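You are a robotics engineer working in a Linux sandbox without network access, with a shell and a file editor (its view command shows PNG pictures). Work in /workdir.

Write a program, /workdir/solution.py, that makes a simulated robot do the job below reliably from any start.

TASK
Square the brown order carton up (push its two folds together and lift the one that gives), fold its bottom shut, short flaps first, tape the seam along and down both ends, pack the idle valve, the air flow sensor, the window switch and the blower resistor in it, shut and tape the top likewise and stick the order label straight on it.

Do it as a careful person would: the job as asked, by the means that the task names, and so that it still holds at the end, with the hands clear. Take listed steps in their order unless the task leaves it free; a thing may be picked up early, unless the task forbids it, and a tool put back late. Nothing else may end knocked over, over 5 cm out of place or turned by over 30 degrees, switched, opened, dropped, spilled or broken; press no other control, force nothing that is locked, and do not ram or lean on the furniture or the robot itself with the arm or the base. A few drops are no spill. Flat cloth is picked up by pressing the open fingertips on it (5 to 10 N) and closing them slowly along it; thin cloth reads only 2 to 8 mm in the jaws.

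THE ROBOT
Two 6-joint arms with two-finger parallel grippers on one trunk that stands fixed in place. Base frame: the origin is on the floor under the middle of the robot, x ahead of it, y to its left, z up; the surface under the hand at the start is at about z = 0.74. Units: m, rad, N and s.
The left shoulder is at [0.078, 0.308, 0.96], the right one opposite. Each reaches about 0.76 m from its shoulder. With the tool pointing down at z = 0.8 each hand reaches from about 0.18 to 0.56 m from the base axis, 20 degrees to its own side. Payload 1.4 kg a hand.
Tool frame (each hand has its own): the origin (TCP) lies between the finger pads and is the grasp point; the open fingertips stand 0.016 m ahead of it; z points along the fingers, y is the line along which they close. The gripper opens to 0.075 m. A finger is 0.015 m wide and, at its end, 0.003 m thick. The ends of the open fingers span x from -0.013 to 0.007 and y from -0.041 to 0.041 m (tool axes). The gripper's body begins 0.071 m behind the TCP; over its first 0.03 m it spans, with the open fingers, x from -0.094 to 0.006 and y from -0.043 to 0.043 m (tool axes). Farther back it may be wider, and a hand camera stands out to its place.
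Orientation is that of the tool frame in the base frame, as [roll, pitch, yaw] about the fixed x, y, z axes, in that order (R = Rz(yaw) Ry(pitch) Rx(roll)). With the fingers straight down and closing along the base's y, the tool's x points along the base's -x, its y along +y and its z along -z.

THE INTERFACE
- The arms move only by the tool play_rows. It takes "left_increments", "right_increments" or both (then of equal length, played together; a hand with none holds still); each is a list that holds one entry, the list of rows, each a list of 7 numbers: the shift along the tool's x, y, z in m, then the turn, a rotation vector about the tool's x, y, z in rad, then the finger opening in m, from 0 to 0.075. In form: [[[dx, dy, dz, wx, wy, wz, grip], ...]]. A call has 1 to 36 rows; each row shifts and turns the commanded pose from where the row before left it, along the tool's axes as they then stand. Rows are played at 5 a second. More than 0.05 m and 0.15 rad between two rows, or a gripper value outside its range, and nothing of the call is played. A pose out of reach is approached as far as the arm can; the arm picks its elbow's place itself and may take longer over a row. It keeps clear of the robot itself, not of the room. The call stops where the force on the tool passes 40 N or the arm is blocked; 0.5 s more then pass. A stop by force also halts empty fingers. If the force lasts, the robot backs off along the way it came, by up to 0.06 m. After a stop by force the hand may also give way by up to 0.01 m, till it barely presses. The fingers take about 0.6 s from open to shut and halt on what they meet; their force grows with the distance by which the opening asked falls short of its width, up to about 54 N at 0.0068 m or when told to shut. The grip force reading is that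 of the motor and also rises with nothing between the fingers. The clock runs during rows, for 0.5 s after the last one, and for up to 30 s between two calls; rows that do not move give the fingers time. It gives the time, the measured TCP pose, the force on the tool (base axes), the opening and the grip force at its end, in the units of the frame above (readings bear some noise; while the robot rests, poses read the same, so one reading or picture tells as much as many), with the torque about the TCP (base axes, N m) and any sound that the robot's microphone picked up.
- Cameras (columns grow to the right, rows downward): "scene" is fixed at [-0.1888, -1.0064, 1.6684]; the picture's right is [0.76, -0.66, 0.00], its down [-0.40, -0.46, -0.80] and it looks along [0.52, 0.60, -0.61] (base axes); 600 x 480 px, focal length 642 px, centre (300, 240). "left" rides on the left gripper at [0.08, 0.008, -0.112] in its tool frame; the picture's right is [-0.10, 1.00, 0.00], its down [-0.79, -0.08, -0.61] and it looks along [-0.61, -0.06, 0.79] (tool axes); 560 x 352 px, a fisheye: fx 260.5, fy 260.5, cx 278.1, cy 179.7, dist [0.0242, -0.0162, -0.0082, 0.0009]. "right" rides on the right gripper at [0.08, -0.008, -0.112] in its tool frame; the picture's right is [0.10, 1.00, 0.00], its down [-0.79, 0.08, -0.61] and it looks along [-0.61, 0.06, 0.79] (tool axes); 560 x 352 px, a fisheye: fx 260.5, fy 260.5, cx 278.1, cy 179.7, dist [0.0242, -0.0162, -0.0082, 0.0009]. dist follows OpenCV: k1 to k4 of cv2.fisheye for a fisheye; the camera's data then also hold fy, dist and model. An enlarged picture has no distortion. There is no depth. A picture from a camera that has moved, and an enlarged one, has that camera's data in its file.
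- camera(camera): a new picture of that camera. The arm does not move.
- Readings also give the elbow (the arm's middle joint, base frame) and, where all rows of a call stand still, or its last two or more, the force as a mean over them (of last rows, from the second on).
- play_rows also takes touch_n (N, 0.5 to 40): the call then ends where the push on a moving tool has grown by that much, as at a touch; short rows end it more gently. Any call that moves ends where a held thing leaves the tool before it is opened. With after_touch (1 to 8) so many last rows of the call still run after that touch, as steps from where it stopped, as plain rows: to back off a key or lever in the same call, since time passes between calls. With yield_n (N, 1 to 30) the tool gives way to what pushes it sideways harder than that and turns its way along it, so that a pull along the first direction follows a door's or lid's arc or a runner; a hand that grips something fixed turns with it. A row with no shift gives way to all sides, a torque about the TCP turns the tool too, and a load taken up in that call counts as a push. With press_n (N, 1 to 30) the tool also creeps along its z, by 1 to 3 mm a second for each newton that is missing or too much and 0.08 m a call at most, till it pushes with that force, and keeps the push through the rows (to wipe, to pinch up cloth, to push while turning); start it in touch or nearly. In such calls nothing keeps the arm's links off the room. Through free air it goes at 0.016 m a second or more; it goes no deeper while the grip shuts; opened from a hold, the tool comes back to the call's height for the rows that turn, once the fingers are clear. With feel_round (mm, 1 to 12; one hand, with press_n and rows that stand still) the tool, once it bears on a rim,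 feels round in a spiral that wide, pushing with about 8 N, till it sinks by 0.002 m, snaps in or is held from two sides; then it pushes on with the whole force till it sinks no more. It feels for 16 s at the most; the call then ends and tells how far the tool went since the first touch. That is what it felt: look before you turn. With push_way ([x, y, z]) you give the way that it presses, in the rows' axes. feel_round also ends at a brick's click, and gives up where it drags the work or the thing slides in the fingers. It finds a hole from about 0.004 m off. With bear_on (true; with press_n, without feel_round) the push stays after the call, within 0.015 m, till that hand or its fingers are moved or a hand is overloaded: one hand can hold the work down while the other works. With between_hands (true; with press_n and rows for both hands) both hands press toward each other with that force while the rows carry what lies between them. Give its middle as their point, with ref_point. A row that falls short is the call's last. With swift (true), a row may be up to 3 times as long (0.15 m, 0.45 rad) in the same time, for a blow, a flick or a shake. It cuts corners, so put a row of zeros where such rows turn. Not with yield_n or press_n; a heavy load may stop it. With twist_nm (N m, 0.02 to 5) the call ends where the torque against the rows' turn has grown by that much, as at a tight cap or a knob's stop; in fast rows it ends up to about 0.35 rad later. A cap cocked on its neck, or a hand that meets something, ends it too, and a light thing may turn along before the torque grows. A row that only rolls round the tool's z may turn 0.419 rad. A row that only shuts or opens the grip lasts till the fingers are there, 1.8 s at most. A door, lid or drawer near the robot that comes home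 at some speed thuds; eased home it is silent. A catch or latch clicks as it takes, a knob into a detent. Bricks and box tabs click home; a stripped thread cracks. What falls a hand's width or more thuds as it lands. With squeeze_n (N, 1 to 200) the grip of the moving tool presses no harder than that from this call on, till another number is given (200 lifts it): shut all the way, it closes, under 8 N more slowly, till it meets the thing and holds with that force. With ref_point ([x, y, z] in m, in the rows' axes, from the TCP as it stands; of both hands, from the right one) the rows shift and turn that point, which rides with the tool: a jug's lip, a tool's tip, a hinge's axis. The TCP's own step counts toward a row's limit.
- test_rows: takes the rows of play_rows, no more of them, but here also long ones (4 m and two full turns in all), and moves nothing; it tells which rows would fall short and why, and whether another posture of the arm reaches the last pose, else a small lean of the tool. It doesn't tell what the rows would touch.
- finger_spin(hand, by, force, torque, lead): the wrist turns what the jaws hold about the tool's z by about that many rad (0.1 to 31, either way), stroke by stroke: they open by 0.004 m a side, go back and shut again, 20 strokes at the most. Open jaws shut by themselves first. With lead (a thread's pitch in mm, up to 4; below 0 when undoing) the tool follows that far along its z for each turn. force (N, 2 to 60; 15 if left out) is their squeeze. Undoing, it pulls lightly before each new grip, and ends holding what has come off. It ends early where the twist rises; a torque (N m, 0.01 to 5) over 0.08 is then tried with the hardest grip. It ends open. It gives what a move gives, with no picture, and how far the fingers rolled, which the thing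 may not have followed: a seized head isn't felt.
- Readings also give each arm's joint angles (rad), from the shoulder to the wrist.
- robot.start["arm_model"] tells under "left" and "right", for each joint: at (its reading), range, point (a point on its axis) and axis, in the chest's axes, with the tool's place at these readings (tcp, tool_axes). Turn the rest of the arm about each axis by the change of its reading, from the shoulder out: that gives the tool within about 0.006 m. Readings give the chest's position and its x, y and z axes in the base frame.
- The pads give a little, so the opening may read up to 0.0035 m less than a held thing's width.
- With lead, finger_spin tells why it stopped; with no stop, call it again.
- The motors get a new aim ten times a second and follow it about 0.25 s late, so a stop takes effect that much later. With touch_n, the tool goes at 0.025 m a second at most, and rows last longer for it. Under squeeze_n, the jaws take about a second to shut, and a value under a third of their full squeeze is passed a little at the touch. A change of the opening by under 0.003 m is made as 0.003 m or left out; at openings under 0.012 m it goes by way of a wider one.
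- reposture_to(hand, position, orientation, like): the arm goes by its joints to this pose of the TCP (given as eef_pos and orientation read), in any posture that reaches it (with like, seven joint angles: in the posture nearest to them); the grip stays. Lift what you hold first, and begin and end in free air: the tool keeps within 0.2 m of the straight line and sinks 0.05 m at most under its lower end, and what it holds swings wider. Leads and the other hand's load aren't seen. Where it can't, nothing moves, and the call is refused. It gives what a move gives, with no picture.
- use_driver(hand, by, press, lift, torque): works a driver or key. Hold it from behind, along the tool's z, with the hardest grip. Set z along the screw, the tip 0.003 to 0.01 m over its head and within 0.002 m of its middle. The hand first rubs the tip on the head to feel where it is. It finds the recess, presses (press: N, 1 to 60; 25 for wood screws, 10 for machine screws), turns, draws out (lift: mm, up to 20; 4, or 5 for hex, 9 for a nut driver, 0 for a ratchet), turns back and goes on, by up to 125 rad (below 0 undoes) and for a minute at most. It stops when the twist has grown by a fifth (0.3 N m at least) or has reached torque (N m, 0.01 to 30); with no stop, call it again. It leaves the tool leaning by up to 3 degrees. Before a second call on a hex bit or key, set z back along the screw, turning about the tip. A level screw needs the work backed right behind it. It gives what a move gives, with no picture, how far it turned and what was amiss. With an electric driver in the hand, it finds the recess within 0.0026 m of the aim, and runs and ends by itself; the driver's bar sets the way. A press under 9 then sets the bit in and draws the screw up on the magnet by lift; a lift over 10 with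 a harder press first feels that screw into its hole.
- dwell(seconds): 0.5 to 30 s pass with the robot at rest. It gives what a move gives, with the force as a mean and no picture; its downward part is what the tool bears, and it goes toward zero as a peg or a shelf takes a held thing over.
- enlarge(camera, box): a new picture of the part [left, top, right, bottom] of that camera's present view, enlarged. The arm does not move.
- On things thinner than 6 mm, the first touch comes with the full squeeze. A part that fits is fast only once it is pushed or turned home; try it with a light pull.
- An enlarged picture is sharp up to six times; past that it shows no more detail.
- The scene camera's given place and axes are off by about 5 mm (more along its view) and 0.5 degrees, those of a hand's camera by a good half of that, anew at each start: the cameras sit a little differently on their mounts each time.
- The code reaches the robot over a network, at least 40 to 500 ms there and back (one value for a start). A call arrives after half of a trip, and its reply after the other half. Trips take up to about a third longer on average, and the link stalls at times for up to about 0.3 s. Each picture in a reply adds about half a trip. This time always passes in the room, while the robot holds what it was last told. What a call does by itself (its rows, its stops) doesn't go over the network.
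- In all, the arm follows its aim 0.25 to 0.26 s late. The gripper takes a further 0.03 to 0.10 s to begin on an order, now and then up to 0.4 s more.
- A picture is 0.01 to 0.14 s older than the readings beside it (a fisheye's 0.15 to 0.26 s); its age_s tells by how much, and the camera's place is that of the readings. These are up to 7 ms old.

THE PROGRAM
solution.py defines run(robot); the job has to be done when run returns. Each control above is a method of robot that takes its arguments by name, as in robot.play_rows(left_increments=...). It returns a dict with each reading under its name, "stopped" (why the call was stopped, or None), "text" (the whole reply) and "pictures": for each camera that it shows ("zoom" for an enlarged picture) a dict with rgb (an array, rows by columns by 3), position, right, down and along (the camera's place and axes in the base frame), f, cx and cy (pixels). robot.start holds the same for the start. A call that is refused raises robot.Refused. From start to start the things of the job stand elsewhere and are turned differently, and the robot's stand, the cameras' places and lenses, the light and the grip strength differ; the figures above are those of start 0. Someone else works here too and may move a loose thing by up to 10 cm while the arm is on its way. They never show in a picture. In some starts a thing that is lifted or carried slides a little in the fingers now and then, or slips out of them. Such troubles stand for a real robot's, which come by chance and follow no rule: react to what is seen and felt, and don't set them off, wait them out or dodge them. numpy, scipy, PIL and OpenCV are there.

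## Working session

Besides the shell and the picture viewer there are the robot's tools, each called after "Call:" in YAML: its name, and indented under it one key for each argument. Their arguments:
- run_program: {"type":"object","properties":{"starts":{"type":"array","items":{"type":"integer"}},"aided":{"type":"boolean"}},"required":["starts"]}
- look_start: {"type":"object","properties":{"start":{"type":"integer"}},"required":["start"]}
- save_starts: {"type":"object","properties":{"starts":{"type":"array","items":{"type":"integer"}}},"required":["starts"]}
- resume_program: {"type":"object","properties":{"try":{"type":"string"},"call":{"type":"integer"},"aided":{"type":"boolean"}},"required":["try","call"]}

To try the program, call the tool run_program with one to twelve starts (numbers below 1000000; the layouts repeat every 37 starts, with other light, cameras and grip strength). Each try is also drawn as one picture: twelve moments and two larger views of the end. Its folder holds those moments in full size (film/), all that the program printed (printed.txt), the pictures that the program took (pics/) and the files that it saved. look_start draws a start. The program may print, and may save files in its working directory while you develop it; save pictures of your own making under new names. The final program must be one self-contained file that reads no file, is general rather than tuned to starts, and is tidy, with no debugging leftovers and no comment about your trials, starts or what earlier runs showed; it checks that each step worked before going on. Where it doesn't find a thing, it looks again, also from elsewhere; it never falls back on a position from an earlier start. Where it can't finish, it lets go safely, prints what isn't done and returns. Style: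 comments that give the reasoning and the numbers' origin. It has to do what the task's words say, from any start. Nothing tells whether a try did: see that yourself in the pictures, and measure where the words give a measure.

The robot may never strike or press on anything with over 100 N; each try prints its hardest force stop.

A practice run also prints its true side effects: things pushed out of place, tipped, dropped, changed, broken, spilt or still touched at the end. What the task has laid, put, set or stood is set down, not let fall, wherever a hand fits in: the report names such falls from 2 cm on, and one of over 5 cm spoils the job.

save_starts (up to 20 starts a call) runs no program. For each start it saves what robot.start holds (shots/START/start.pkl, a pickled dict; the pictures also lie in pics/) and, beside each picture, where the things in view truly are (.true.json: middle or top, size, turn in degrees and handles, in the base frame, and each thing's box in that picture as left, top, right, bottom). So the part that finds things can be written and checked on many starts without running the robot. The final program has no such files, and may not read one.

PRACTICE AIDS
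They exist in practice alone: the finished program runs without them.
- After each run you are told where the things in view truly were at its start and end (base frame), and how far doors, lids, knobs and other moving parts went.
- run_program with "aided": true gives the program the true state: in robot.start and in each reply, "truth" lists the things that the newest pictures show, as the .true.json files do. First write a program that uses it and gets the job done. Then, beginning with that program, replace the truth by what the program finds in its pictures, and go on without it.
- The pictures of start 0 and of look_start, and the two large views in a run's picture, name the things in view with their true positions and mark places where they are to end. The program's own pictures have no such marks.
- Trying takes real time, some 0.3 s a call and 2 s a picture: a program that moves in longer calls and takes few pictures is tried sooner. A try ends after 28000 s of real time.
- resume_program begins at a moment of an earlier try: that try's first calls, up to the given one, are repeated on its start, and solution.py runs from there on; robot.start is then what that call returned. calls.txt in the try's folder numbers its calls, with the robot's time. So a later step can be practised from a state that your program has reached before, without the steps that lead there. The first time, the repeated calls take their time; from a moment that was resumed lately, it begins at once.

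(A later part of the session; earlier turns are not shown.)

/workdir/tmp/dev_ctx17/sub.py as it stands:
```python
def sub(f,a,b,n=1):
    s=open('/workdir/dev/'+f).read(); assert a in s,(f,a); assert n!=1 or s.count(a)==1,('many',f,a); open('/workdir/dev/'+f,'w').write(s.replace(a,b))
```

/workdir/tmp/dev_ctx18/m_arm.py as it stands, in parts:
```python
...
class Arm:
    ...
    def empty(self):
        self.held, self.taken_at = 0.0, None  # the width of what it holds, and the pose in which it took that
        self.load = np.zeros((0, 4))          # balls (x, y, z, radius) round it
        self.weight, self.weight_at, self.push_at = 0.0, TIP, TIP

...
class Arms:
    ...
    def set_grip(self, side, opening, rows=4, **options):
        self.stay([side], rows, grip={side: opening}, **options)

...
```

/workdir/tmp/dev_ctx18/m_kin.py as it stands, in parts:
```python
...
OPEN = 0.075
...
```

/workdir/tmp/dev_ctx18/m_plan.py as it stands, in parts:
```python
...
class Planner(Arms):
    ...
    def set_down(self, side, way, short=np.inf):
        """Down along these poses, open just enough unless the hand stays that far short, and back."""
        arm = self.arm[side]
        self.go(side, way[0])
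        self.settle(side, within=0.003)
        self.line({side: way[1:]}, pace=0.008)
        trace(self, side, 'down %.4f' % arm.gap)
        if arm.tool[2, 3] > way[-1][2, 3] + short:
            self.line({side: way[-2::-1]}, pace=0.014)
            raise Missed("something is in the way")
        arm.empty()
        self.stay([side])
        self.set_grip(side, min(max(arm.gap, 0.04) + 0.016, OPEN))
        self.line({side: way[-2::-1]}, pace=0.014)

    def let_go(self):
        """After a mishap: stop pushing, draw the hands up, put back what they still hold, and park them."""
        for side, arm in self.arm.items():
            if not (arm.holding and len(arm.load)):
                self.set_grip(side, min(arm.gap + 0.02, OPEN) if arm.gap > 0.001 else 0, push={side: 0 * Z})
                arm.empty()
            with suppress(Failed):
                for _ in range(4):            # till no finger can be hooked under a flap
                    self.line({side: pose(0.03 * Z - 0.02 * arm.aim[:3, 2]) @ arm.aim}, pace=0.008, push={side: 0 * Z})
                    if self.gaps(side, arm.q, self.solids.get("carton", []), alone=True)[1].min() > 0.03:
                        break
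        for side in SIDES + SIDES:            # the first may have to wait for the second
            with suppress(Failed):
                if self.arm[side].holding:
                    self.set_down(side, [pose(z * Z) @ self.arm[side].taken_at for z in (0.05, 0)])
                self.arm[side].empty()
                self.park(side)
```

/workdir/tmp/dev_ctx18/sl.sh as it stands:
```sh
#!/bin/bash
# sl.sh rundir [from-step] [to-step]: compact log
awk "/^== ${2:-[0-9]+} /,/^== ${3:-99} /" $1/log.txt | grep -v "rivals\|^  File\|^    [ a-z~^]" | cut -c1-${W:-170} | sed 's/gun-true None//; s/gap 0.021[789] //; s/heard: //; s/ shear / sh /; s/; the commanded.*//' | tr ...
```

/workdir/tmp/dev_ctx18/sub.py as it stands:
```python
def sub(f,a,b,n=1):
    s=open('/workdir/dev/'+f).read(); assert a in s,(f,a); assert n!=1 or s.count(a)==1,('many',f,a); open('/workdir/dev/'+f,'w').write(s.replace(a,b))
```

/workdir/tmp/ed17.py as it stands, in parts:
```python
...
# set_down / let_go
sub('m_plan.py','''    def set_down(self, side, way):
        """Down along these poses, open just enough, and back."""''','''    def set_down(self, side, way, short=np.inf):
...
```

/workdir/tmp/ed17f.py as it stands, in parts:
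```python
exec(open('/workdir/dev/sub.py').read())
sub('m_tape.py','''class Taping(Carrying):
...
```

```bash
cd /workdir; python3 - <<'E'
exec(open('/workdir/dev/sub.py').read())
sub('m_plan.py','''                self.set_grip(side, min(arm.gap + 0.02, OPEN) if arm.gap > 0.001 else 0, push={side: 0 * Z})
                arm.empty()
''','''                arm.empty()
                with suppress(Failed):
                    self.set_grip(side, min(arm.gap + 0.02, OPEN) if arm.gap > 0.001 else 0, push={side: 0 * Z})
''')
E
grep -n "class Missed\|class Failed" -A2 dev/*.py | head; for r in 125; do echo == $r; dev/sl.sh runs/105_start$r 10 11 | cut -c1-2500; done; echo == 132;  dev/sl.sh runs/105_start132 7 9 | cut -c1-6000; grep SAVED runs/105_start1{25,28,31,32}/log.txt
```

```text
dev/m_kin.py:15:class Failed(Exception):
dev/m_kin.py-16-    """A step did not work and could not be put right."""
dev/m_kin.py-17-
--
dev/m_kin.py:19:class Missed(Failed):
dev/m_kin.py-20-    """A thing was not where it had been seen, has left the jaws or is in the way. Worth another try."""
dev/m_kin.py-21-
== 125
== 10 putting the tape gun back [646] t=1474| gun [653] match 1.00 [0.278 -0.795 0.766] 1 [-7 -3 -2] 1.1|shift_gun right[0.22] [(8, 44, -79)]| handle 0.89 973.8916| [662] roller [527 -185 -37] F [4 0 -5] | >> [663] stopped in row 6 (right hand): the held thing left the tool|MISSED stopped in row 6 (right hand): the held thing left the tool|Traceback (most recent call last):|<run_path>.Missed: stopped in row 6 (right hand): the held thing left the tool||During handling of the above exception, another exception occurred:||Traceback (most recent call last):|<run_path>.Missed: a thing has slipped out of the jaws||
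== 132
== 7 packing the parts [300] t=745| work cost 10.4|workplace right[2.46] [(58, 61, -29)]|carry_towards right[0 1000 1000] [(0, 0, 64), (0, 0, 44)]| r pinch 0.0029 err [0 1 -2] [-1 0 2]| r over 0.0029 err [-2 3 -2] [-5 0 -3]| seen [315] t=781 match 0.968 [0.417 -0.271 0.796] yaw -55.1 sh 0.0 moved [-3 4] | true lw=90 [7 9 -3] 1.4| work cost 2.4|workplace right[2.27] [(58, 61, -29)]|pack_next right[1.78] [(-19, 25, -111)]| parts [320] 0.429 0.003 y29 m0.49 | 0.426 -0.001 y30 m0.00|gap 0.0493|stow right[2.92] [(-4, 27, -113), (-11, 26, -112), (-19, 25, -112), (-19, 25, -111), (-19, 25, -111), (-19, 25, -111), (-19, 25, -111)]| r down 0.0493 err [-1 -2 -3] [0 -1 1]| seen [332] t=828 match 0.984 [0.411 -0.275 0.796] yaw -54.6 sh 0.0 moved [-6 -4] | true lw=90 [7 7 -3] 1.8| true i [-398 207 -82] y35 t0 | a [-59 -41 -80] y-14 t0 | w [-273 88 -85] y-20 t0 | b [-342 299 -85] y-48 t0| work cost 8.8|workplace right[2.28] [(58, 61, -29)]|shove right[0 1010.42 1007.09] [(12, 22, 76)]| shove from [0.411 -0.275] -55 to [0.419 -0.269] -55 goal [0.42 -0.275] -55| seen [343] t=864 match 0.992 [0.415 -0.271 0.796] yaw -54.3 sh 0.0 moved [-4 -2] | true lw=90 [8 8 -3] 1.4| work cost 2.2|workplace right[2.28] [(58, 61, -29)]|lay_ready right[3.05] [(0, 0, 107)]|MISSED the right arm finds no clear way| seen [355] t=904 match 0.990 [0.415 -0.271 0.796] yaw -53.6 sh 0.0 moved [-1 0] | true lw=90 [7 8 -3] 2.0| parts [358] 0.348 0.175 y-13 m0.84 | 0.326 0.003 y-74 m0.96 | 0.452 0.187 y79 m0.61| work cost 8.7|workplace right[2.28] [(58, 61, -29)]|shove left[0 1010.59 1004.62] [(30, -3, -94)]| shove from [0.415 -0.271] -54 to [0.42 -0.279] -55 goal [0.42 -0.275] -55| seen [366] t=925 match 0.985 [0.419 -0.274 0.796] yaw -53.4 sh 0.0 moved [-2 4] | true lw=90 [11 6 -3] 2.4| work cost 8.9|workplace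 right[2.27] [(58, 61, -29)]|shove left[0 1005.42 1009.87] [(30, -15, 100)]| shove from [0.419 -0.274] -53 to [0.425 -0.282] -55 goal [0.42 -0.275] -55| seen [375] t=951 match 0.977 [0.423 -0.278 0.796] yaw -56.9 sh 0.0 moved [-2 5] | true lw=90 [11 6 -3] 0.8| work cost 2.3|workplace right[2.28] [(58, 61, -29)]|lay_ready left[3.03] [(0, 0, 76)]| parts [381] 0.453 0.188 y78 m0.63 | 0.452 0.187 y79 m0.00|gap 0.0335| l down 0.0335 err [-1 1 0] [-1 -0 2]| work cost 2.3|workplace right[2.28] [(58, 61, -29)]|pack_next right[1.84] [(5, 39, -112)]| parts [397] 0.471 0.168 y78 m0.83 | 0.470 0.160 y80 m0.00|gap 0.0347|stow right[1.85] [(9, 40, -113), (5, 39, -112), (5, 39, -112), (5, 39, -112), (5, 39, -112), (5, 39, -112), (5, 39, -112)]| r down 0.0345 err [-3 -1 -0] [0 -0 2]| seen [410] t=1047 match 0.983 [0.42 -0.277 0.796] yaw -55.6 sh 0.0 moved [-3 1] | true lw=90 [8 7 -3] 2.1| true i [-409 194 -82] y36 t0 | a [-60 -41 -80] y-15 t0 | w [-282 77 -85] y-19 t0 | b [-60 33 -78] y-13 t0| work cost 2.3|workplace right[2.27] [(58, 61, -29)]|pack_next right[1.79] [(23, -8, -108)]| parts [419] 0.325 0.008 y-73 m0.98 | 0.326 0.003 y-74 m0.00|gap 0.0393|stow right[2.92] [(35, -10, -110), (31, -9, -110), (27, -8, -110), (27, -8, -111), (23, -7, -111), (23, -6, -112), (23, -8, -108)]| r down 0.0393 err [2 -1 1] [5 0 -3]| seen [433] t=1111 match 0.978 [0.42 -0.277 0.796] yaw -55.6 sh 0.0 moved [0 -0] | true lw=90 [8 7 -3] 2.0| true i [-409 194 -82] y36 t0 | a [-60 -41 -80] y-15 t0 | w [18 24 -79] y1 t4 | b [-62 33 -78] y-12 t0| work cost 2.3|workplace right[2.27] [(58, 61, -29)]|lay_ready left[2.62] [(0, 0, -14)]| parts [440] 0.349 0.173 y-12 m0.84 | 0.348 0.175 y-13 m0.00|gap 0.047| l down 0.0470 err [0 2 -1] [1 0 3]| work cost 2.3|workplace right[2.27] [(58, 61, -29)]|pack_next right[1.38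] [(5, -14, -111)]| parts [454] 0.288 0.135 y-21 m0.86 | 0.290 0.130 y-20 m0.00|gap 0.0473|stow right[3.94] [(24, -21, -109), (16, -18, -109), (9, -15, -110), (5, -14, -111), (5, -14, -111), (6, -14, -116), (5, -14, -111)]| r down 0.0473 err [6 -1 3] [5 0 -4]| seen [468] t=1201 match 0.977 [0.42 -0.277 0.796] yaw -55.6 sh 0.0 moved [-0 0] | true lw=90 [8 7 -3] 2.0| true i [19 -33 -76] y-6 t5 | a [-60 -41 -80] y-14 t0 | w [18 24 -79] y1 t4 | b [-62 33 -78] y-12 t0|SAVED s8 after call 469 t=1201|== 8 folding the top [469] t=1201| work cost 2.2|workplace right[2.27] [(58, 61, -29)]|stroke_flap right[0.16 inf 0.11 0.53] [(56, -73, 61), (56, -67, 56), (46, -76, 55), (44, -70, 58), (44, -66, 62), (40, -65, 61), (32, -52, 64), (26, -40, 69)]| r 0.0 err [-2 -7 -2] [-2 -0 3]| r 15 err [-3 -6 -2] [-3 1 2]| r 30 err [-0 -7 2] [-2 -3 7]| r 50 err [-1 -8 4] [-2 -2 8]| r 70 err [1 -11 5] [2 -1 7]| r 88 err [2 -12 7] [-2 -2 4]| r 106 err [3 -13 5] [-2 -4 4]| r 120 err [5 -13 6] [-2 -4 2]| seen [485] t=1245 match 0.984 [0.416 -0.268 0.796] yaw -56.1 sh 0.0 moved [-4 8] | true ltf=58 lw=90 [7 7 -3] 1.7|stroke_flap right[inf 155.27 inf 1.34] [(31, -27, -89), (29, -28, -86), (28, -30, -83), (21, -29, -79), (16, -28, -68), (24, -6, -58), (20, -3, -51), (20, -3, -51| r 0.0 err [-5 -1 -5] [-0 1 4]| r 15 err [-2 -3 -4] [5 -2 3]| r 30 err [-1 -5 -0] [3 -2 5]| r 50 err [-1 -5 6] [-5 -2 6]| r 70 err [10 3 3] [1 0 6]| r 88 err [10 -17 16] [4 -0 3]| r 106 err [24 -4 20] [-3 2 6]| r 120 err [23 -2 17] [0 2 8]| seen [500] t=1285 match 0.971 [0.415 -0.268 0.796] yaw -56.5 sh 0.0 moved [-0 1] | true ltf=58 rtf=61 lw=90 [7 8 -3] 1.6|squeeze_crease right[1838.01 3.25] [(0, 0, -41), (0, 0, -42), (0, 0, -41), (0, 0, -41), (3, -4, -41)]| r 160 err [3 -3 3] [5 -1 1]| seen [511] t=1318 match 0.970 [0.419 -0.277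 0.796] yaw -54.7 sh 0.0 moved [3 -10] | true ltf=58 rtf=90 [7 8 -3] 1.5| work cost 8.9|workplace right[2.27] [(58, 61, -29)]|shove right[0 1003.36 1008.46] [(12, 22, 76)]| shove from [0.419 -0.277] -55 to [0.427 -0.272] -55 goal [0.42 -0.275] -55| seen [520] t=1344 match 0.973 [0.422 -0.275 0.796] yaw -53.1 sh 0.0 moved [-5 -3] | true ltf=58 rtf=90 lw=90 [7 8 -3] 1.1| work cost 9.1|workplace right[2.28] [(58, 61, -29)]|shove right[0 1007.34 1009.29] [(-8, 29, 9)]| shove from [0.422 -0.275] -53 to [0.417 -0.267] -55 goal [0.42 -0.275] -55| seen [529] t=1369 match 0.966 [0.421 -0.274 0.796] y
runs/105_start125/log.txt:SAVED found after call 29 t=47
runs/105_start125/log.txt:SAVED s2 after call 57 t=105
runs/105_start125/log.txt:SAVED s3 after call 104 t=238
runs/105_start125/log.txt:SAVED s4 after call 121 t=284
runs/105_start125/log.txt:SAVED short0 after call 175 t=417
runs/105_start125/log.txt:SAVED s5 after call 201 t=477
runs/105_start125/log.txt:SAVED ready0 after call 217 t=519
runs/105_start125/log.txt:SAVED s6 after call 298 t=671
runs/105_start125/log.txt:SAVED shoved after call 315 t=727
runs/105_start125/log.txt:SAVED s7 after call 351 t=793
runs/105_start125/log.txt:SAVED s8 after call 491 t=1128
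runs/105_start125/log.txt:SAVED short4 after call 532 t=1232
runs/105_start125/log.txt:SAVED s9 after call 561 t=1306
runs/105_start125/log.txt:SAVED ready4 after call 568 t=1324
runs/105_start125/log.txt:SAVED s10 after call 646 t=1474
runs/105_start128/log.txt:SAVED found after call 29 t=49
runs/105_start128/log.txt:SAVED s2 after call 76 t=138
runs/105_start128/log.txt:SAVED s3 after call 122 t=262
runs/105_start128/log.txt:SAVED s4 after call 139 t=306
runs/105_start128/log.txt:SAVED short0 after call 177 t=391
runs/105_start128/log.txt:SAVED s5 after call 202 t=447
runs/105_start128/log.txt:SAVED ready0 after call 218 t=480
runs/105_start128/log.txt:SAVED s6 after call 296 t=629
runs/105_start128/log.txt:SAVED shoved after call 303 t=646
runs/105_start128/log.txt:SAVED s7 after call 339 t=714
runs/105_start131/log.txt:SAVED found after call 29 t=50
runs/105_start131/log.txt:SAVED s2 after call 58 t=110
runs/105_start131/log.txt:SAVED s3 after call 86 t=193
runs/105_start131/log.txt:SAVED s4 after call 100 t=236
runs/105_start131/log.txt:SAVED short0 after call 140 t=333
runs/105_start131/log.txt:SAVED s5 after call 165 t=391
runs/105_start131/log.txt:SAVED ready0 after call 194 t=438
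runs/105_start131/log.txt:SAVED s6 after call 270 t=589
runs/105_start131/log.txt:SAVED shoved after call 288 t=646
runs/105_start131/log.txt:SAVED s7 after call 323 t=715
runs/105_start132/log.txt:SAVED found after call 29 t=52
runs/105_start132/log.txt:SAVED s2 after call 29 t=52
runs/105_start132/log.txt:SAVED s3 after call 57 t=148
runs/105_start132/log.txt:SAVED s4 after call 72 t=189
runs/105_start132/log.txt:SAVED short0 after call 128 t=337
runs/105_start132/log.txt:SAVED s5 after call 154 t=402
runs/105_start132/log.txt:SAVED ready0 after call 170 t=444
runs/105_start132/log.txt:SAVED s6 after call 247 t=611
runs/105_start132/log.txt:SAVED shoved after call 265 t=669
runs/105_start132/log.txt:SAVED s7 after call 300 t=745
runs/105_start132/log.txt:SAVED s8 after call 469 t=1201
```

```bash
cd /workdir; cat dev/m_tape.py
```

```text
# ------------------------------------------------------------------ taping

ROLLING = 7.0                                 # N; the tape takes from about 4 N on
RIPS = 14                                     # one for each 0.025 of tape that takes: two on each end and ten along the seam


def gun_grip(slant, rolled=False, along=-0.052):
    """The tool in the gun's frame: on the handle, slant degrees to it, and if rolled with the camera towards the nose."""
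    return pose((along, HANDLE_Y, -0.003), frame_zy(rot(Y, slant) @ X, -Y if rolled else Y))


def gun_at(along, height, lean):
    """The gun in the carton's frame, its roller over the seam, its handle leaning towards the near end."""
    R = frame_zx(-Y, rot(Y, -lean) @ -Z)
    return held_at((along, 0, height), R, ROLLER)


# Where the roller goes, as place along the seam, height over it and the handle's lean: up the far end,
# along the seam and down the near end. There the handle has to lean over, or the roll would meet the carton.
OFF_WALL, OFF_TOP = LONG / 2 + CARD + ROLLER_RADIUS, CARD / 2 + ROLLER_RADIUS
UP = [(OFF_WALL, -0.037, 0), (OFF_WALL, -0.01, 5)]
ALONG = [(0.112, OFF_TOP, 15), (0.04, OFF_TOP, 20), (-0.02, OFF_TOP, 24), (-0.07, OFF_TOP, 32), (-0.109, OFF_TOP, 40)]
DOWN = [(-OFF_WALL, -0.014, 52), (-OFF_WALL, -0.034, 52)]
OUTERMOST = [(0.165, -0.037, 0), (0.138, 0.025, 12), (-0.15, 0.022, 52), (-0.137, -0.06, 52), (-0.142, -0.06, 27), (-0.17, -0.04, 32)]
CUT = (42, 36, 31, 27, 23)                    # as the handle is raised, the blade meets the tape at about 36 degrees
TAPING_GRIP = gun_grip(75, True)
PLAIN_GRIPS = np.array([gun_grip(slant, False, along) for along in (-0.052, -0.085, -0.12) for slant in (75, 90, 60, 45, 32)])


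def gun_load(grip):
    return np.c_[at(inv(grip), GUN_BALLS[:, :3]), GUN_BALLS[:, 3]]


class Taping(Carrying):

    gun_slips = 0                             # how often it has not come up in the jaws

    def taping_costs(self, frames):
        """How hard the taping is with the carton in each frame. The left arm has to pass the gun on the
        seam's left, so the seam points about at its shoulder, and the right arm must not come round the far end."""
        left, right = (np.linalg.inv(frames) @ (*FOOT[side], 1) for side in SIDES)
        costs = over(length(left[:, :2]) - 0.62, 0.06) + over(-left[:, 1], 0.07) + over(right[:, 0] + 0.1, 0.04)
        poses = frames[costs < 30, None] @ [gun_at(*station) @ TAPING_GRIP for station in UP + ALONG[::4] + DOWN + OUTERMOST]
        costs[costs < 30] += self.strain(RIGHT, poses, self.boxes("carton", "gun"), opening=0.022, alone=True, load=gun_load(TAPING_GRIP)[2:])[1].max(1)
        return np.minimum(costs, 30) + over(0.07 - self.room_round(frames, hull(self.carton.height)), 0.035)

    def working_costs(self, frames):
        """The same, if the carton drifts as it does while its flaps are folded: by some 0.02 and 6 degrees."""
        return np.mean([self.taping_costs(frames @ standing(0, y, yaw, 0)) for y, yaw in product((-0.015, 0.015), (-4, 8))], 0)

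    def workplace(self):
        """Where the carton stands best, and the cost there."""
        places = self.places(range(-80, 1, 5))[0]
        places = places[np.argsort(self.taping_costs(places))[:300]]
        costs = self.working_costs(places) + 2 * remoteness(places, self.carton.frame)
        note(self, RIGHT, [places[costs.argmin()] @ gun_at(*UP[0]) @ TAPING_GRIP], [costs.min()])
        return places[costs.argmin()], costs.min()

    def to_workplace(self, costs_of):
        for attempt in range(9):
            now = costs_of(self.carton.frame[None])[0] if self.carton.frame[2, 2] > 0.5 else np.inf
            print('  work cost %.1f' % now)
            if now < 1.2:
                return
            goal, best = self.workplace()
            if now < 1.2 * best + 0.8 + 0.3 * attempt:
                return
            self.move_towards(goal)
        raise Failed("the carton cannot be brought within reach")

    def fold_flaps(self):
        """Once one long flap is down, it holds both short ones."""
        for attempt in range(6):
            if self.carton.folded[RIGHT] >= 45:
                if self.fold_long_flap(LEFT):
                    return
                continue
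            self.to_workplace(self.working_costs)
            for edge in ENDS:
                self.stroke_flap(edge)
                self.find_carton(**{edge: 60 if self.carton.folded[edge] == 0 else 80})
            self.squeeze_crease(FAR, 160, 4 + 5 * attempt)
            self.find_carton(far=90)
            self.to_workplace(self.working_costs)
            save(self, 'short%d' % self.packed)
            if self.fold_long_flap(RIGHT):
                self.carton.folded[NEAR] = 85
        raise Failed("the long flaps do not fold")

    def look_for_gun(self):
        self.solids["gun"], views = gun_boxes(self.gun), []
        points = np.vstack(corners_of(self.solids["gun"]))
        self.make_room(RIGHT)
        for again in range(5):
            views.append(self.look_at(RIGHT, points, 0.3 + 0.05 * again, again))
            with suppress(Failed):
                if again:
                    return self.find_gun(views[-2:])
        raise Failed("the tape gun is not in sight")

    def grip_costs(self, places, grips):
        """For the gun lying in each place, how hard each grip is. The later ones lie farther from its balance and slip sooner."""
        poses = (places[:, None] @ grips).reshape(-1, 4, 4)
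        costs = [self.strain(RIGHT, pose(z * Z) @ poses, self.boxes("gun"), touching=6, opening=0.06, alone=True)[1] for z in (0, 0.05)]
        return np.maximum(*costs).reshape(len(places), -1) + (0.07 + 0.15 * self.gun_slips ** 2) * np.arange(len(grips))

    def shift_gun(self, place):
        costs = self.grip_costs(np.array([self.gun, place]), PLAIN_GRIPS).max(0)
        note(self, RIGHT, [self.gun @ PLAIN_GRIPS[costs.argmin()]], [costs.min()])
        self.take_gun(PLAIN_GRIPS[costs.argmin()])
        self.lay_gun(place)
        self.look_for_gun()

    def shifting_costs(self, places):
        """How hard it is to lay the gun in each place, with a grip that also suits it where it lies."""
        taking = self.grip_costs(self.gun[None], PLAIN_GRIPS)[0]
        best = np.argsort(taking)[:3]
        return np.maximum(self.grip_costs(places, PLAIN_GRIPS[best]), taking[best]).min(1)

    def lay_gun_ready(self):
        """For taping the hand has to hold the gun the other way round, which the wrist seldom allows where it lies.
        So it is first laid down turned, well clear of the carton. If its handle is out of reach, it is dragged nearer."""
        for _ in range(3):
            if self.shifting_costs(self.gun[None])[0] > 3.5:
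                self.gun = self.draw_in(self.gun, self.solids["gun"], GUN_TOP, 14, lambda places: self.grip_costs(places, PLAIN_GRIPS).min(1))
                self.look_for_gun()
        places = all_standing(np.arange(0.27, 0.6, 0.03), np.arange(-0.78, -0.35, 0.03), range(0, 101, 10), self.gun[2, 3])
        corners = at_each(places, np.vstack(corners_of(gun_boxes(pose()))))
        room = {name: np.min([box.distance(corners).min(1) for box in boxes], 0) for name, boxes in self.solids.items() if boxes and name != "gun"}
        costs = (self.grip_costs(places, TAPING_GRIP[None])[:, 0] + self.shifting_costs(places) + 2 * remoteness(places, self.gun)
                 + over(0.02 - within(self.outline, corners).min(1), 0.03) + over(0.17 - room["carton"], 0.06)
                 + over(0.05 - np.min([*room.values()], 0), 0.02))
        note(self, RIGHT, [places[costs.argmin()] @ TAPING_GRIP], [costs.min()])
        self.shift_gun(places[costs.argmin()])

    def clear_gun(self):
        """It is picked up early if it cramps the hand that lifts the fold."""
        if self.plan_opening(self.flat)[3] > 1.3 and min(box.distance(at(self.flat, FOLDS[1])) for box in gun_boxes(self.gun)) < 0.12:
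            self.look_for_gun()
            self.lay_gun_ready()

    def return_gun(self):
        """It is laid as near to its old place as the arm reaches, and dragged the rest of the way."""
        inward = unit((FOOT[RIGHT] - self.gun_home[:3, 3]) * (1, 1, 0))
        places = pose(np.arange(0, 0.12, 0.015)[:, None] * inward) @ self.gun_home
        self.look_for_gun()
        for attempt in range(5):
            distance, turn = apart(self.gun, self.gun_home)
            if distance < 0.02 + 0.005 * attempt and turn < 0.15 + 0.07 * attempt:
                return
            k = (self.shifting_costs(places) + 40 * remoteness(places, self.gun_home)).argmin()
            if k > 1 and distance < 0.015 * k + 0.02 and turn < 0.2:
                self.drag({RIGHT: np.linspace(at(self.gun, GUN_TOP), at(self.gun_home, GUN_TOP), 3)}, 14, self.boxes("gun"))
                self.gun = self.gun_home
                self.look_for_gun()
            else:
                self.shift_gun(places[k])
        print("The tape gun is not quite back in its place.")

    def take_gun(self, grip):
        arm, T = self.arm[RIGHT], self.gun @ grip
        self.go(RIGHT, pose(0.05 * Z) @ T, 0.06)
        handle = Patch(self.look(RIGHT), "red", T[:3, 3], 0.15).under([at(self.gun, GUN_SHAPE[1])])
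        print('  handle %.2f' % agreement(handle), np.abs(handle).sum())
        if agreement(handle) < -0.1:
            raise Missed("the tape gun has been moved")
        self.line({RIGHT: T}, pace=0.012)
        self.settle(RIGHT)
        self.grasp(RIGHT, (0.018, 0.026), 200)
        self.gun_hold, into_tool = grip, inv(grip)
        arm.weight, arm.weight_at, arm.push_at = GUN_WEIGHT, at(into_tool, GUN_BALANCE), at(into_tool, ROLLER)
        arm.load = gun_load(grip)
        del self.solids["gun"]
        self.gun_slips += 1
        self.line({RIGHT: pose(0.03 * Z) @ T}, pace=0.012, rest=2)
        gun_error(self)
        if abs(arm.gap - arm.held) > 0.002:
            raise Missed("the tape gun has turned in the jaws")
        self.gun_slips -= 1

    def lay_gun(self, place):
        grip = inv(self.gun) @ self.arm[RIGHT].taken_at
        self.make_room(RIGHT)
        self.set_down(RIGHT, [pose(z * Z) @ place @ grip for z in (0.045, 0)])
        self.expect_gun(place)
        with suppress(Missed):                # far out the hand cannot rise as high
            self.line({RIGHT: pose(0.065 * Z) @ place @ grip})

    def rolling(self, station):
        return self.carton.frame @ gun_at(*station) @ self.gun_hold

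    def find_gun_in_hand(self):
        """It may have slid between the jaws. The hand's camera shows the dark groove round the roll's hub."""
        self.wait(0.5)
        view = View(RIGHT, self.call("camera", camera=RIGHT)["pictures"][RIGHT])
        view.frame = TAPING_GRIP @ self.eye[RIGHT][0]
        dark = cv2.GaussianBlur(cv2.morphologyEx(view.light, cv2.MORPH_BLACKHAT, np.ones((9, 9))), (0, 0), 1.5)
        slips = grid(range(-15, 25), np.arange(-1.5, 2, 0.5), range(-22, 16)) / 1000
        darkness = view.sample(dark, GROOVE + slips[:, None]).mean(1)
        print('  in hand %.2f' % darkness.max(), slips[darkness.argmax()] * 1000)
        DRY or cv2.imwrite('hand%04d.png' % NCALL[0], view.rgb[..., ::-1])
        if darkness.max() < 0.5:              # it is about 0.85 on the groove
            raise Missed("the tape gun has slid in the jaws")
        self.gun_hold = pose(-slips[darkness.argmax()]) @ TAPING_GRIP
        self.arm[RIGHT].push_at = at(inv(self.gun_hold), ROLLER)

    def holding_pose(self, options, opening, lift, stations, *also):
        boxes = self.boxes("carton") + self.carton.boxes(**SHUT)
        taken = swept(RIGHT, [self.carton.frame @ gun_at(*station) @ TAPING_GRIP for station in stations], gun_load(TAPING_GRIP))
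        return self.beside(LEFT, options, lift, boxes, opening, np.vstack([taken, *also]))

    def hold_flaps(self):
        """The long flaps spring back to 45 degrees. The right hand lays its fingers across both edges and presses
        straight down, so that the carton stays put. Then the left takes over, with a finger on each flap."""
        across = pose(0.018 * self.carton.frame[:3, 1]) @ self.plan_stroke(RIGHT, LEFT, [79], True, 0.04)[0][0]
        along, skew, lean, turned = grid((-0.075, -0.06, -0.045), range(-20, 21, 10), range(-30, 61, 5), (1, -1)).T
        (ahead, aside), lean, opening = arm_plane(np.radians(skew)), np.radians(lean)[:, None], 0.055
        R = frame_zy(np.sin(lean) * ahead - np.cos(lean) * Z, turned[:, None] * aside)
        options, above = self.carton.frame @ held_at(along[:, None] * X + CARD / 2 * Z, R), pose((FLAP + 0.005) * Z)
        T = self.holding_pose(options, opening, FLAP, UP + ALONG[:2], swept(RIGHT, [across, above @ across]))
        note(self, RIGHT, [across], [0])
        self.go_both({LEFT: above @ T, RIGHT: above @ across})
        self.settle(*SIDES, within=0.003)
        self.line({RIGHT: pose(0.045 * Z) @ across}, pace=0.012)
        self.line({RIGHT: across}, pace=0.004, push={RIGHT: -12 * Z})
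        trace(self, RIGHT, 'across')
        self.line({LEFT: pose(0.03 * Z) @ T}, pace=0.015, grip={LEFT: opening})
        self.line({LEFT: T}, pace=0.004, push={LEFT: -18 * Z})
        trace(self, LEFT, 'hold')
        self.line({RIGHT: pose(0.05 * Z) @ across}, pace=0.008, push={RIGHT: 0 * Z})
        trace(self, LEFT, 'alone')
        if self.arm[LEFT].lag[2] > 0.018:
            raise Missed("the long flaps do not shut")
        self.find_carton(**SHUT)

    def hold_beside(self):
        """The shut left hand on the left flap, near its wall."""
        spots = at(self.carton.frame, grid((-0.06, -0.02, 0.02), (0.055, 0.068), [CARD / 2]))
        options = np.concatenate([held_at(spot, attitudes(LEFT, spot, range(10, 61, 5), rolls=range(-90, 91, 30))) for spot in spots])
        T = self.holding_pose(options, 0, 0.025, ALONG[1:] + DOWN + [(-0.14, -0.06, 27)])
        self.line({LEFT: pose(0.03 * Z) @ self.arm[LEFT].aim}, pace=0.006, push={LEFT: 0 * Z})
        self.go(LEFT, pose(0.025 * Z) @ T, 0)
        self.line({LEFT: T}, pace=0.006)
        self.stay([LEFT], 5, push={LEFT: -16 * Z})

    def roller(self):
        """Where it is, in the carton's frame."""
        return at(inv(self.carton.frame) @ self.arm[RIGHT].tool, self.arm[RIGHT].push_at)

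    def press_roller(self, station, push):
        self.line({RIGHT: self.rolling(station)}, pace=0.005)
        self.stay([RIGHT], 4, push={RIGHT: self.carton.frame[:3, :3] @ push})
        gun_error(self, 1)

    def roll(self, *stations):
        """The drag bends the wrist aside, by about 0.006 for each newton. So the hand pushes back towards the seam."""
        for station in stations:
            back = np.clip(-self.roller()[1] / 0.006, -2, 2) * self.carton.frame[:3, 1]
            self.line({RIGHT: self.rolling(station)}, pace=0.005, push={RIGHT: self.arm[RIGHT].push + back})
            gun_error(self, 1)

    def swing(self, *stations):
        """Round a corner through the air, for the roller would jump off the edge."""
        self.line({RIGHT: self.rolling(stations[0])}, pace=0.003, push={RIGHT: 0 * Z})
        self.line({RIGHT: [*map(self.rolling, stations[1:])]}, pace=0.008)

    def check_strip(self, rips):
        if self.heard.count("rip") < rips or "snap" in self.heard:
            self.line({RIGHT: pose(0.06 * Z) @ self.arm[RIGHT].aim}, pace=0.005, push={RIGHT: 0 * Z})
            raise Missed("the tape has not taken")

    def lay_strip(self):
        """The tape rips off its roll as it takes, and snaps when it is cut. Tells whether one whole strip was heard."""
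        self.go(RIGHT, self.rolling(OUTERMOST[0]))
        self.find_gun_in_hand()
        self.line({RIGHT: self.rolling(OUTERMOST[0])})
        self.settle(RIGHT)
        self.heard = ""
        self.press_roller(UP[0], -6 * X)
        self.roll(UP[1])
        # The touch tells where the ends are; the joints give unseen by 0.005 under this push.
        self.carton.frame = self.carton.frame @ pose(np.clip(self.roller()[0] - OFF_WALL + 0.006, -0.015, 0.025) * X)
        self.swing((0.14, 0, 8), (0.138, 0.025, 12), (0.112, 0.028, 15))
        self.press_roller(ALONG[0], -ROLLING * Z)
        self.roll(ALONG[1])
        self.check_strip(3)
        self.hold_beside()
        self.roll(*ALONG[2:])
        self.check_strip(9)
        self.swing((-0.12, 0.025, 42), (-0.145, 0.022, 52), (-0.15, -0.014, 52))
        wanted = max(self.heard.count("rip") + 2, RIPS)
        self.press_roller(DOWN[0], 6 * X)
        self.roll(DOWN[1])
        depth = DOWN[-1][1]
        for _ in range(7):
            if self.heard.count("rip") < wanted and "snap" not in self.heard:
                depth -= 0.006
                self.line({RIGHT: self.rolling((-OFF_WALL, depth, 52))}, rest=1)
        gun_error(self)
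        for k, lean in enumerate(CUT):
            self.line({RIGHT: self.rolling((-OFF_WALL - 0.0015 * k, depth - 0.003 * (k + 1), lean))}, pace=0.006, rest=1)
            gun_error(self)
            if self.heard.endswith("snap"):
                break
        self.swing((-0.155, depth - 0.01, 32), (-0.17, -0.04, 32))
        self.line({LEFT: pose(0.04 * Z) @ self.arm[LEFT].aim}, pace=0.006, push={LEFT: 0 * Z})
        return max(strip.count("rip") for strip in self.heard.split("snap")) >= RIPS

    def tape_seam(self):
        """The tape only takes within half its width of the seam. After two failures the gun is also aimed a little aside."""
        for aside in (0, 0, 0.007, -0.007) * 3:
            self.to_workplace(self.taping_costs)
            self.look_for_gun()
            if self.grip_costs(self.gun[None], TAPING_GRIP[None])[0, 0] > 1.5:
                self.lay_gun_ready()
            whole = False; save(self, 'ready%d' % self.packed)
            try:
                self.hold_flaps()
                self.carton.frame = self.carton.frame @ pose(aside * Y)
                self.take_gun(TAPING_GRIP)
                whole = self.lay_strip()
                self.lay_gun(self.gun)
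            except Missed as trouble:
                print('MISSED', trouble)
                self.let_go()
                self.look_for_gun()
            sprung = Carton(self.carton.frame, self.carton.height, self.carton.shear, {**SHUT, LEFT: 45, RIGHT: 45})
            if self.find_carton([sprung], **SHUT) > 0.3 and self.carton.folded == SHUT and whole:
                self.taped = True
                return
        raise Failed("the tape does not take")
```

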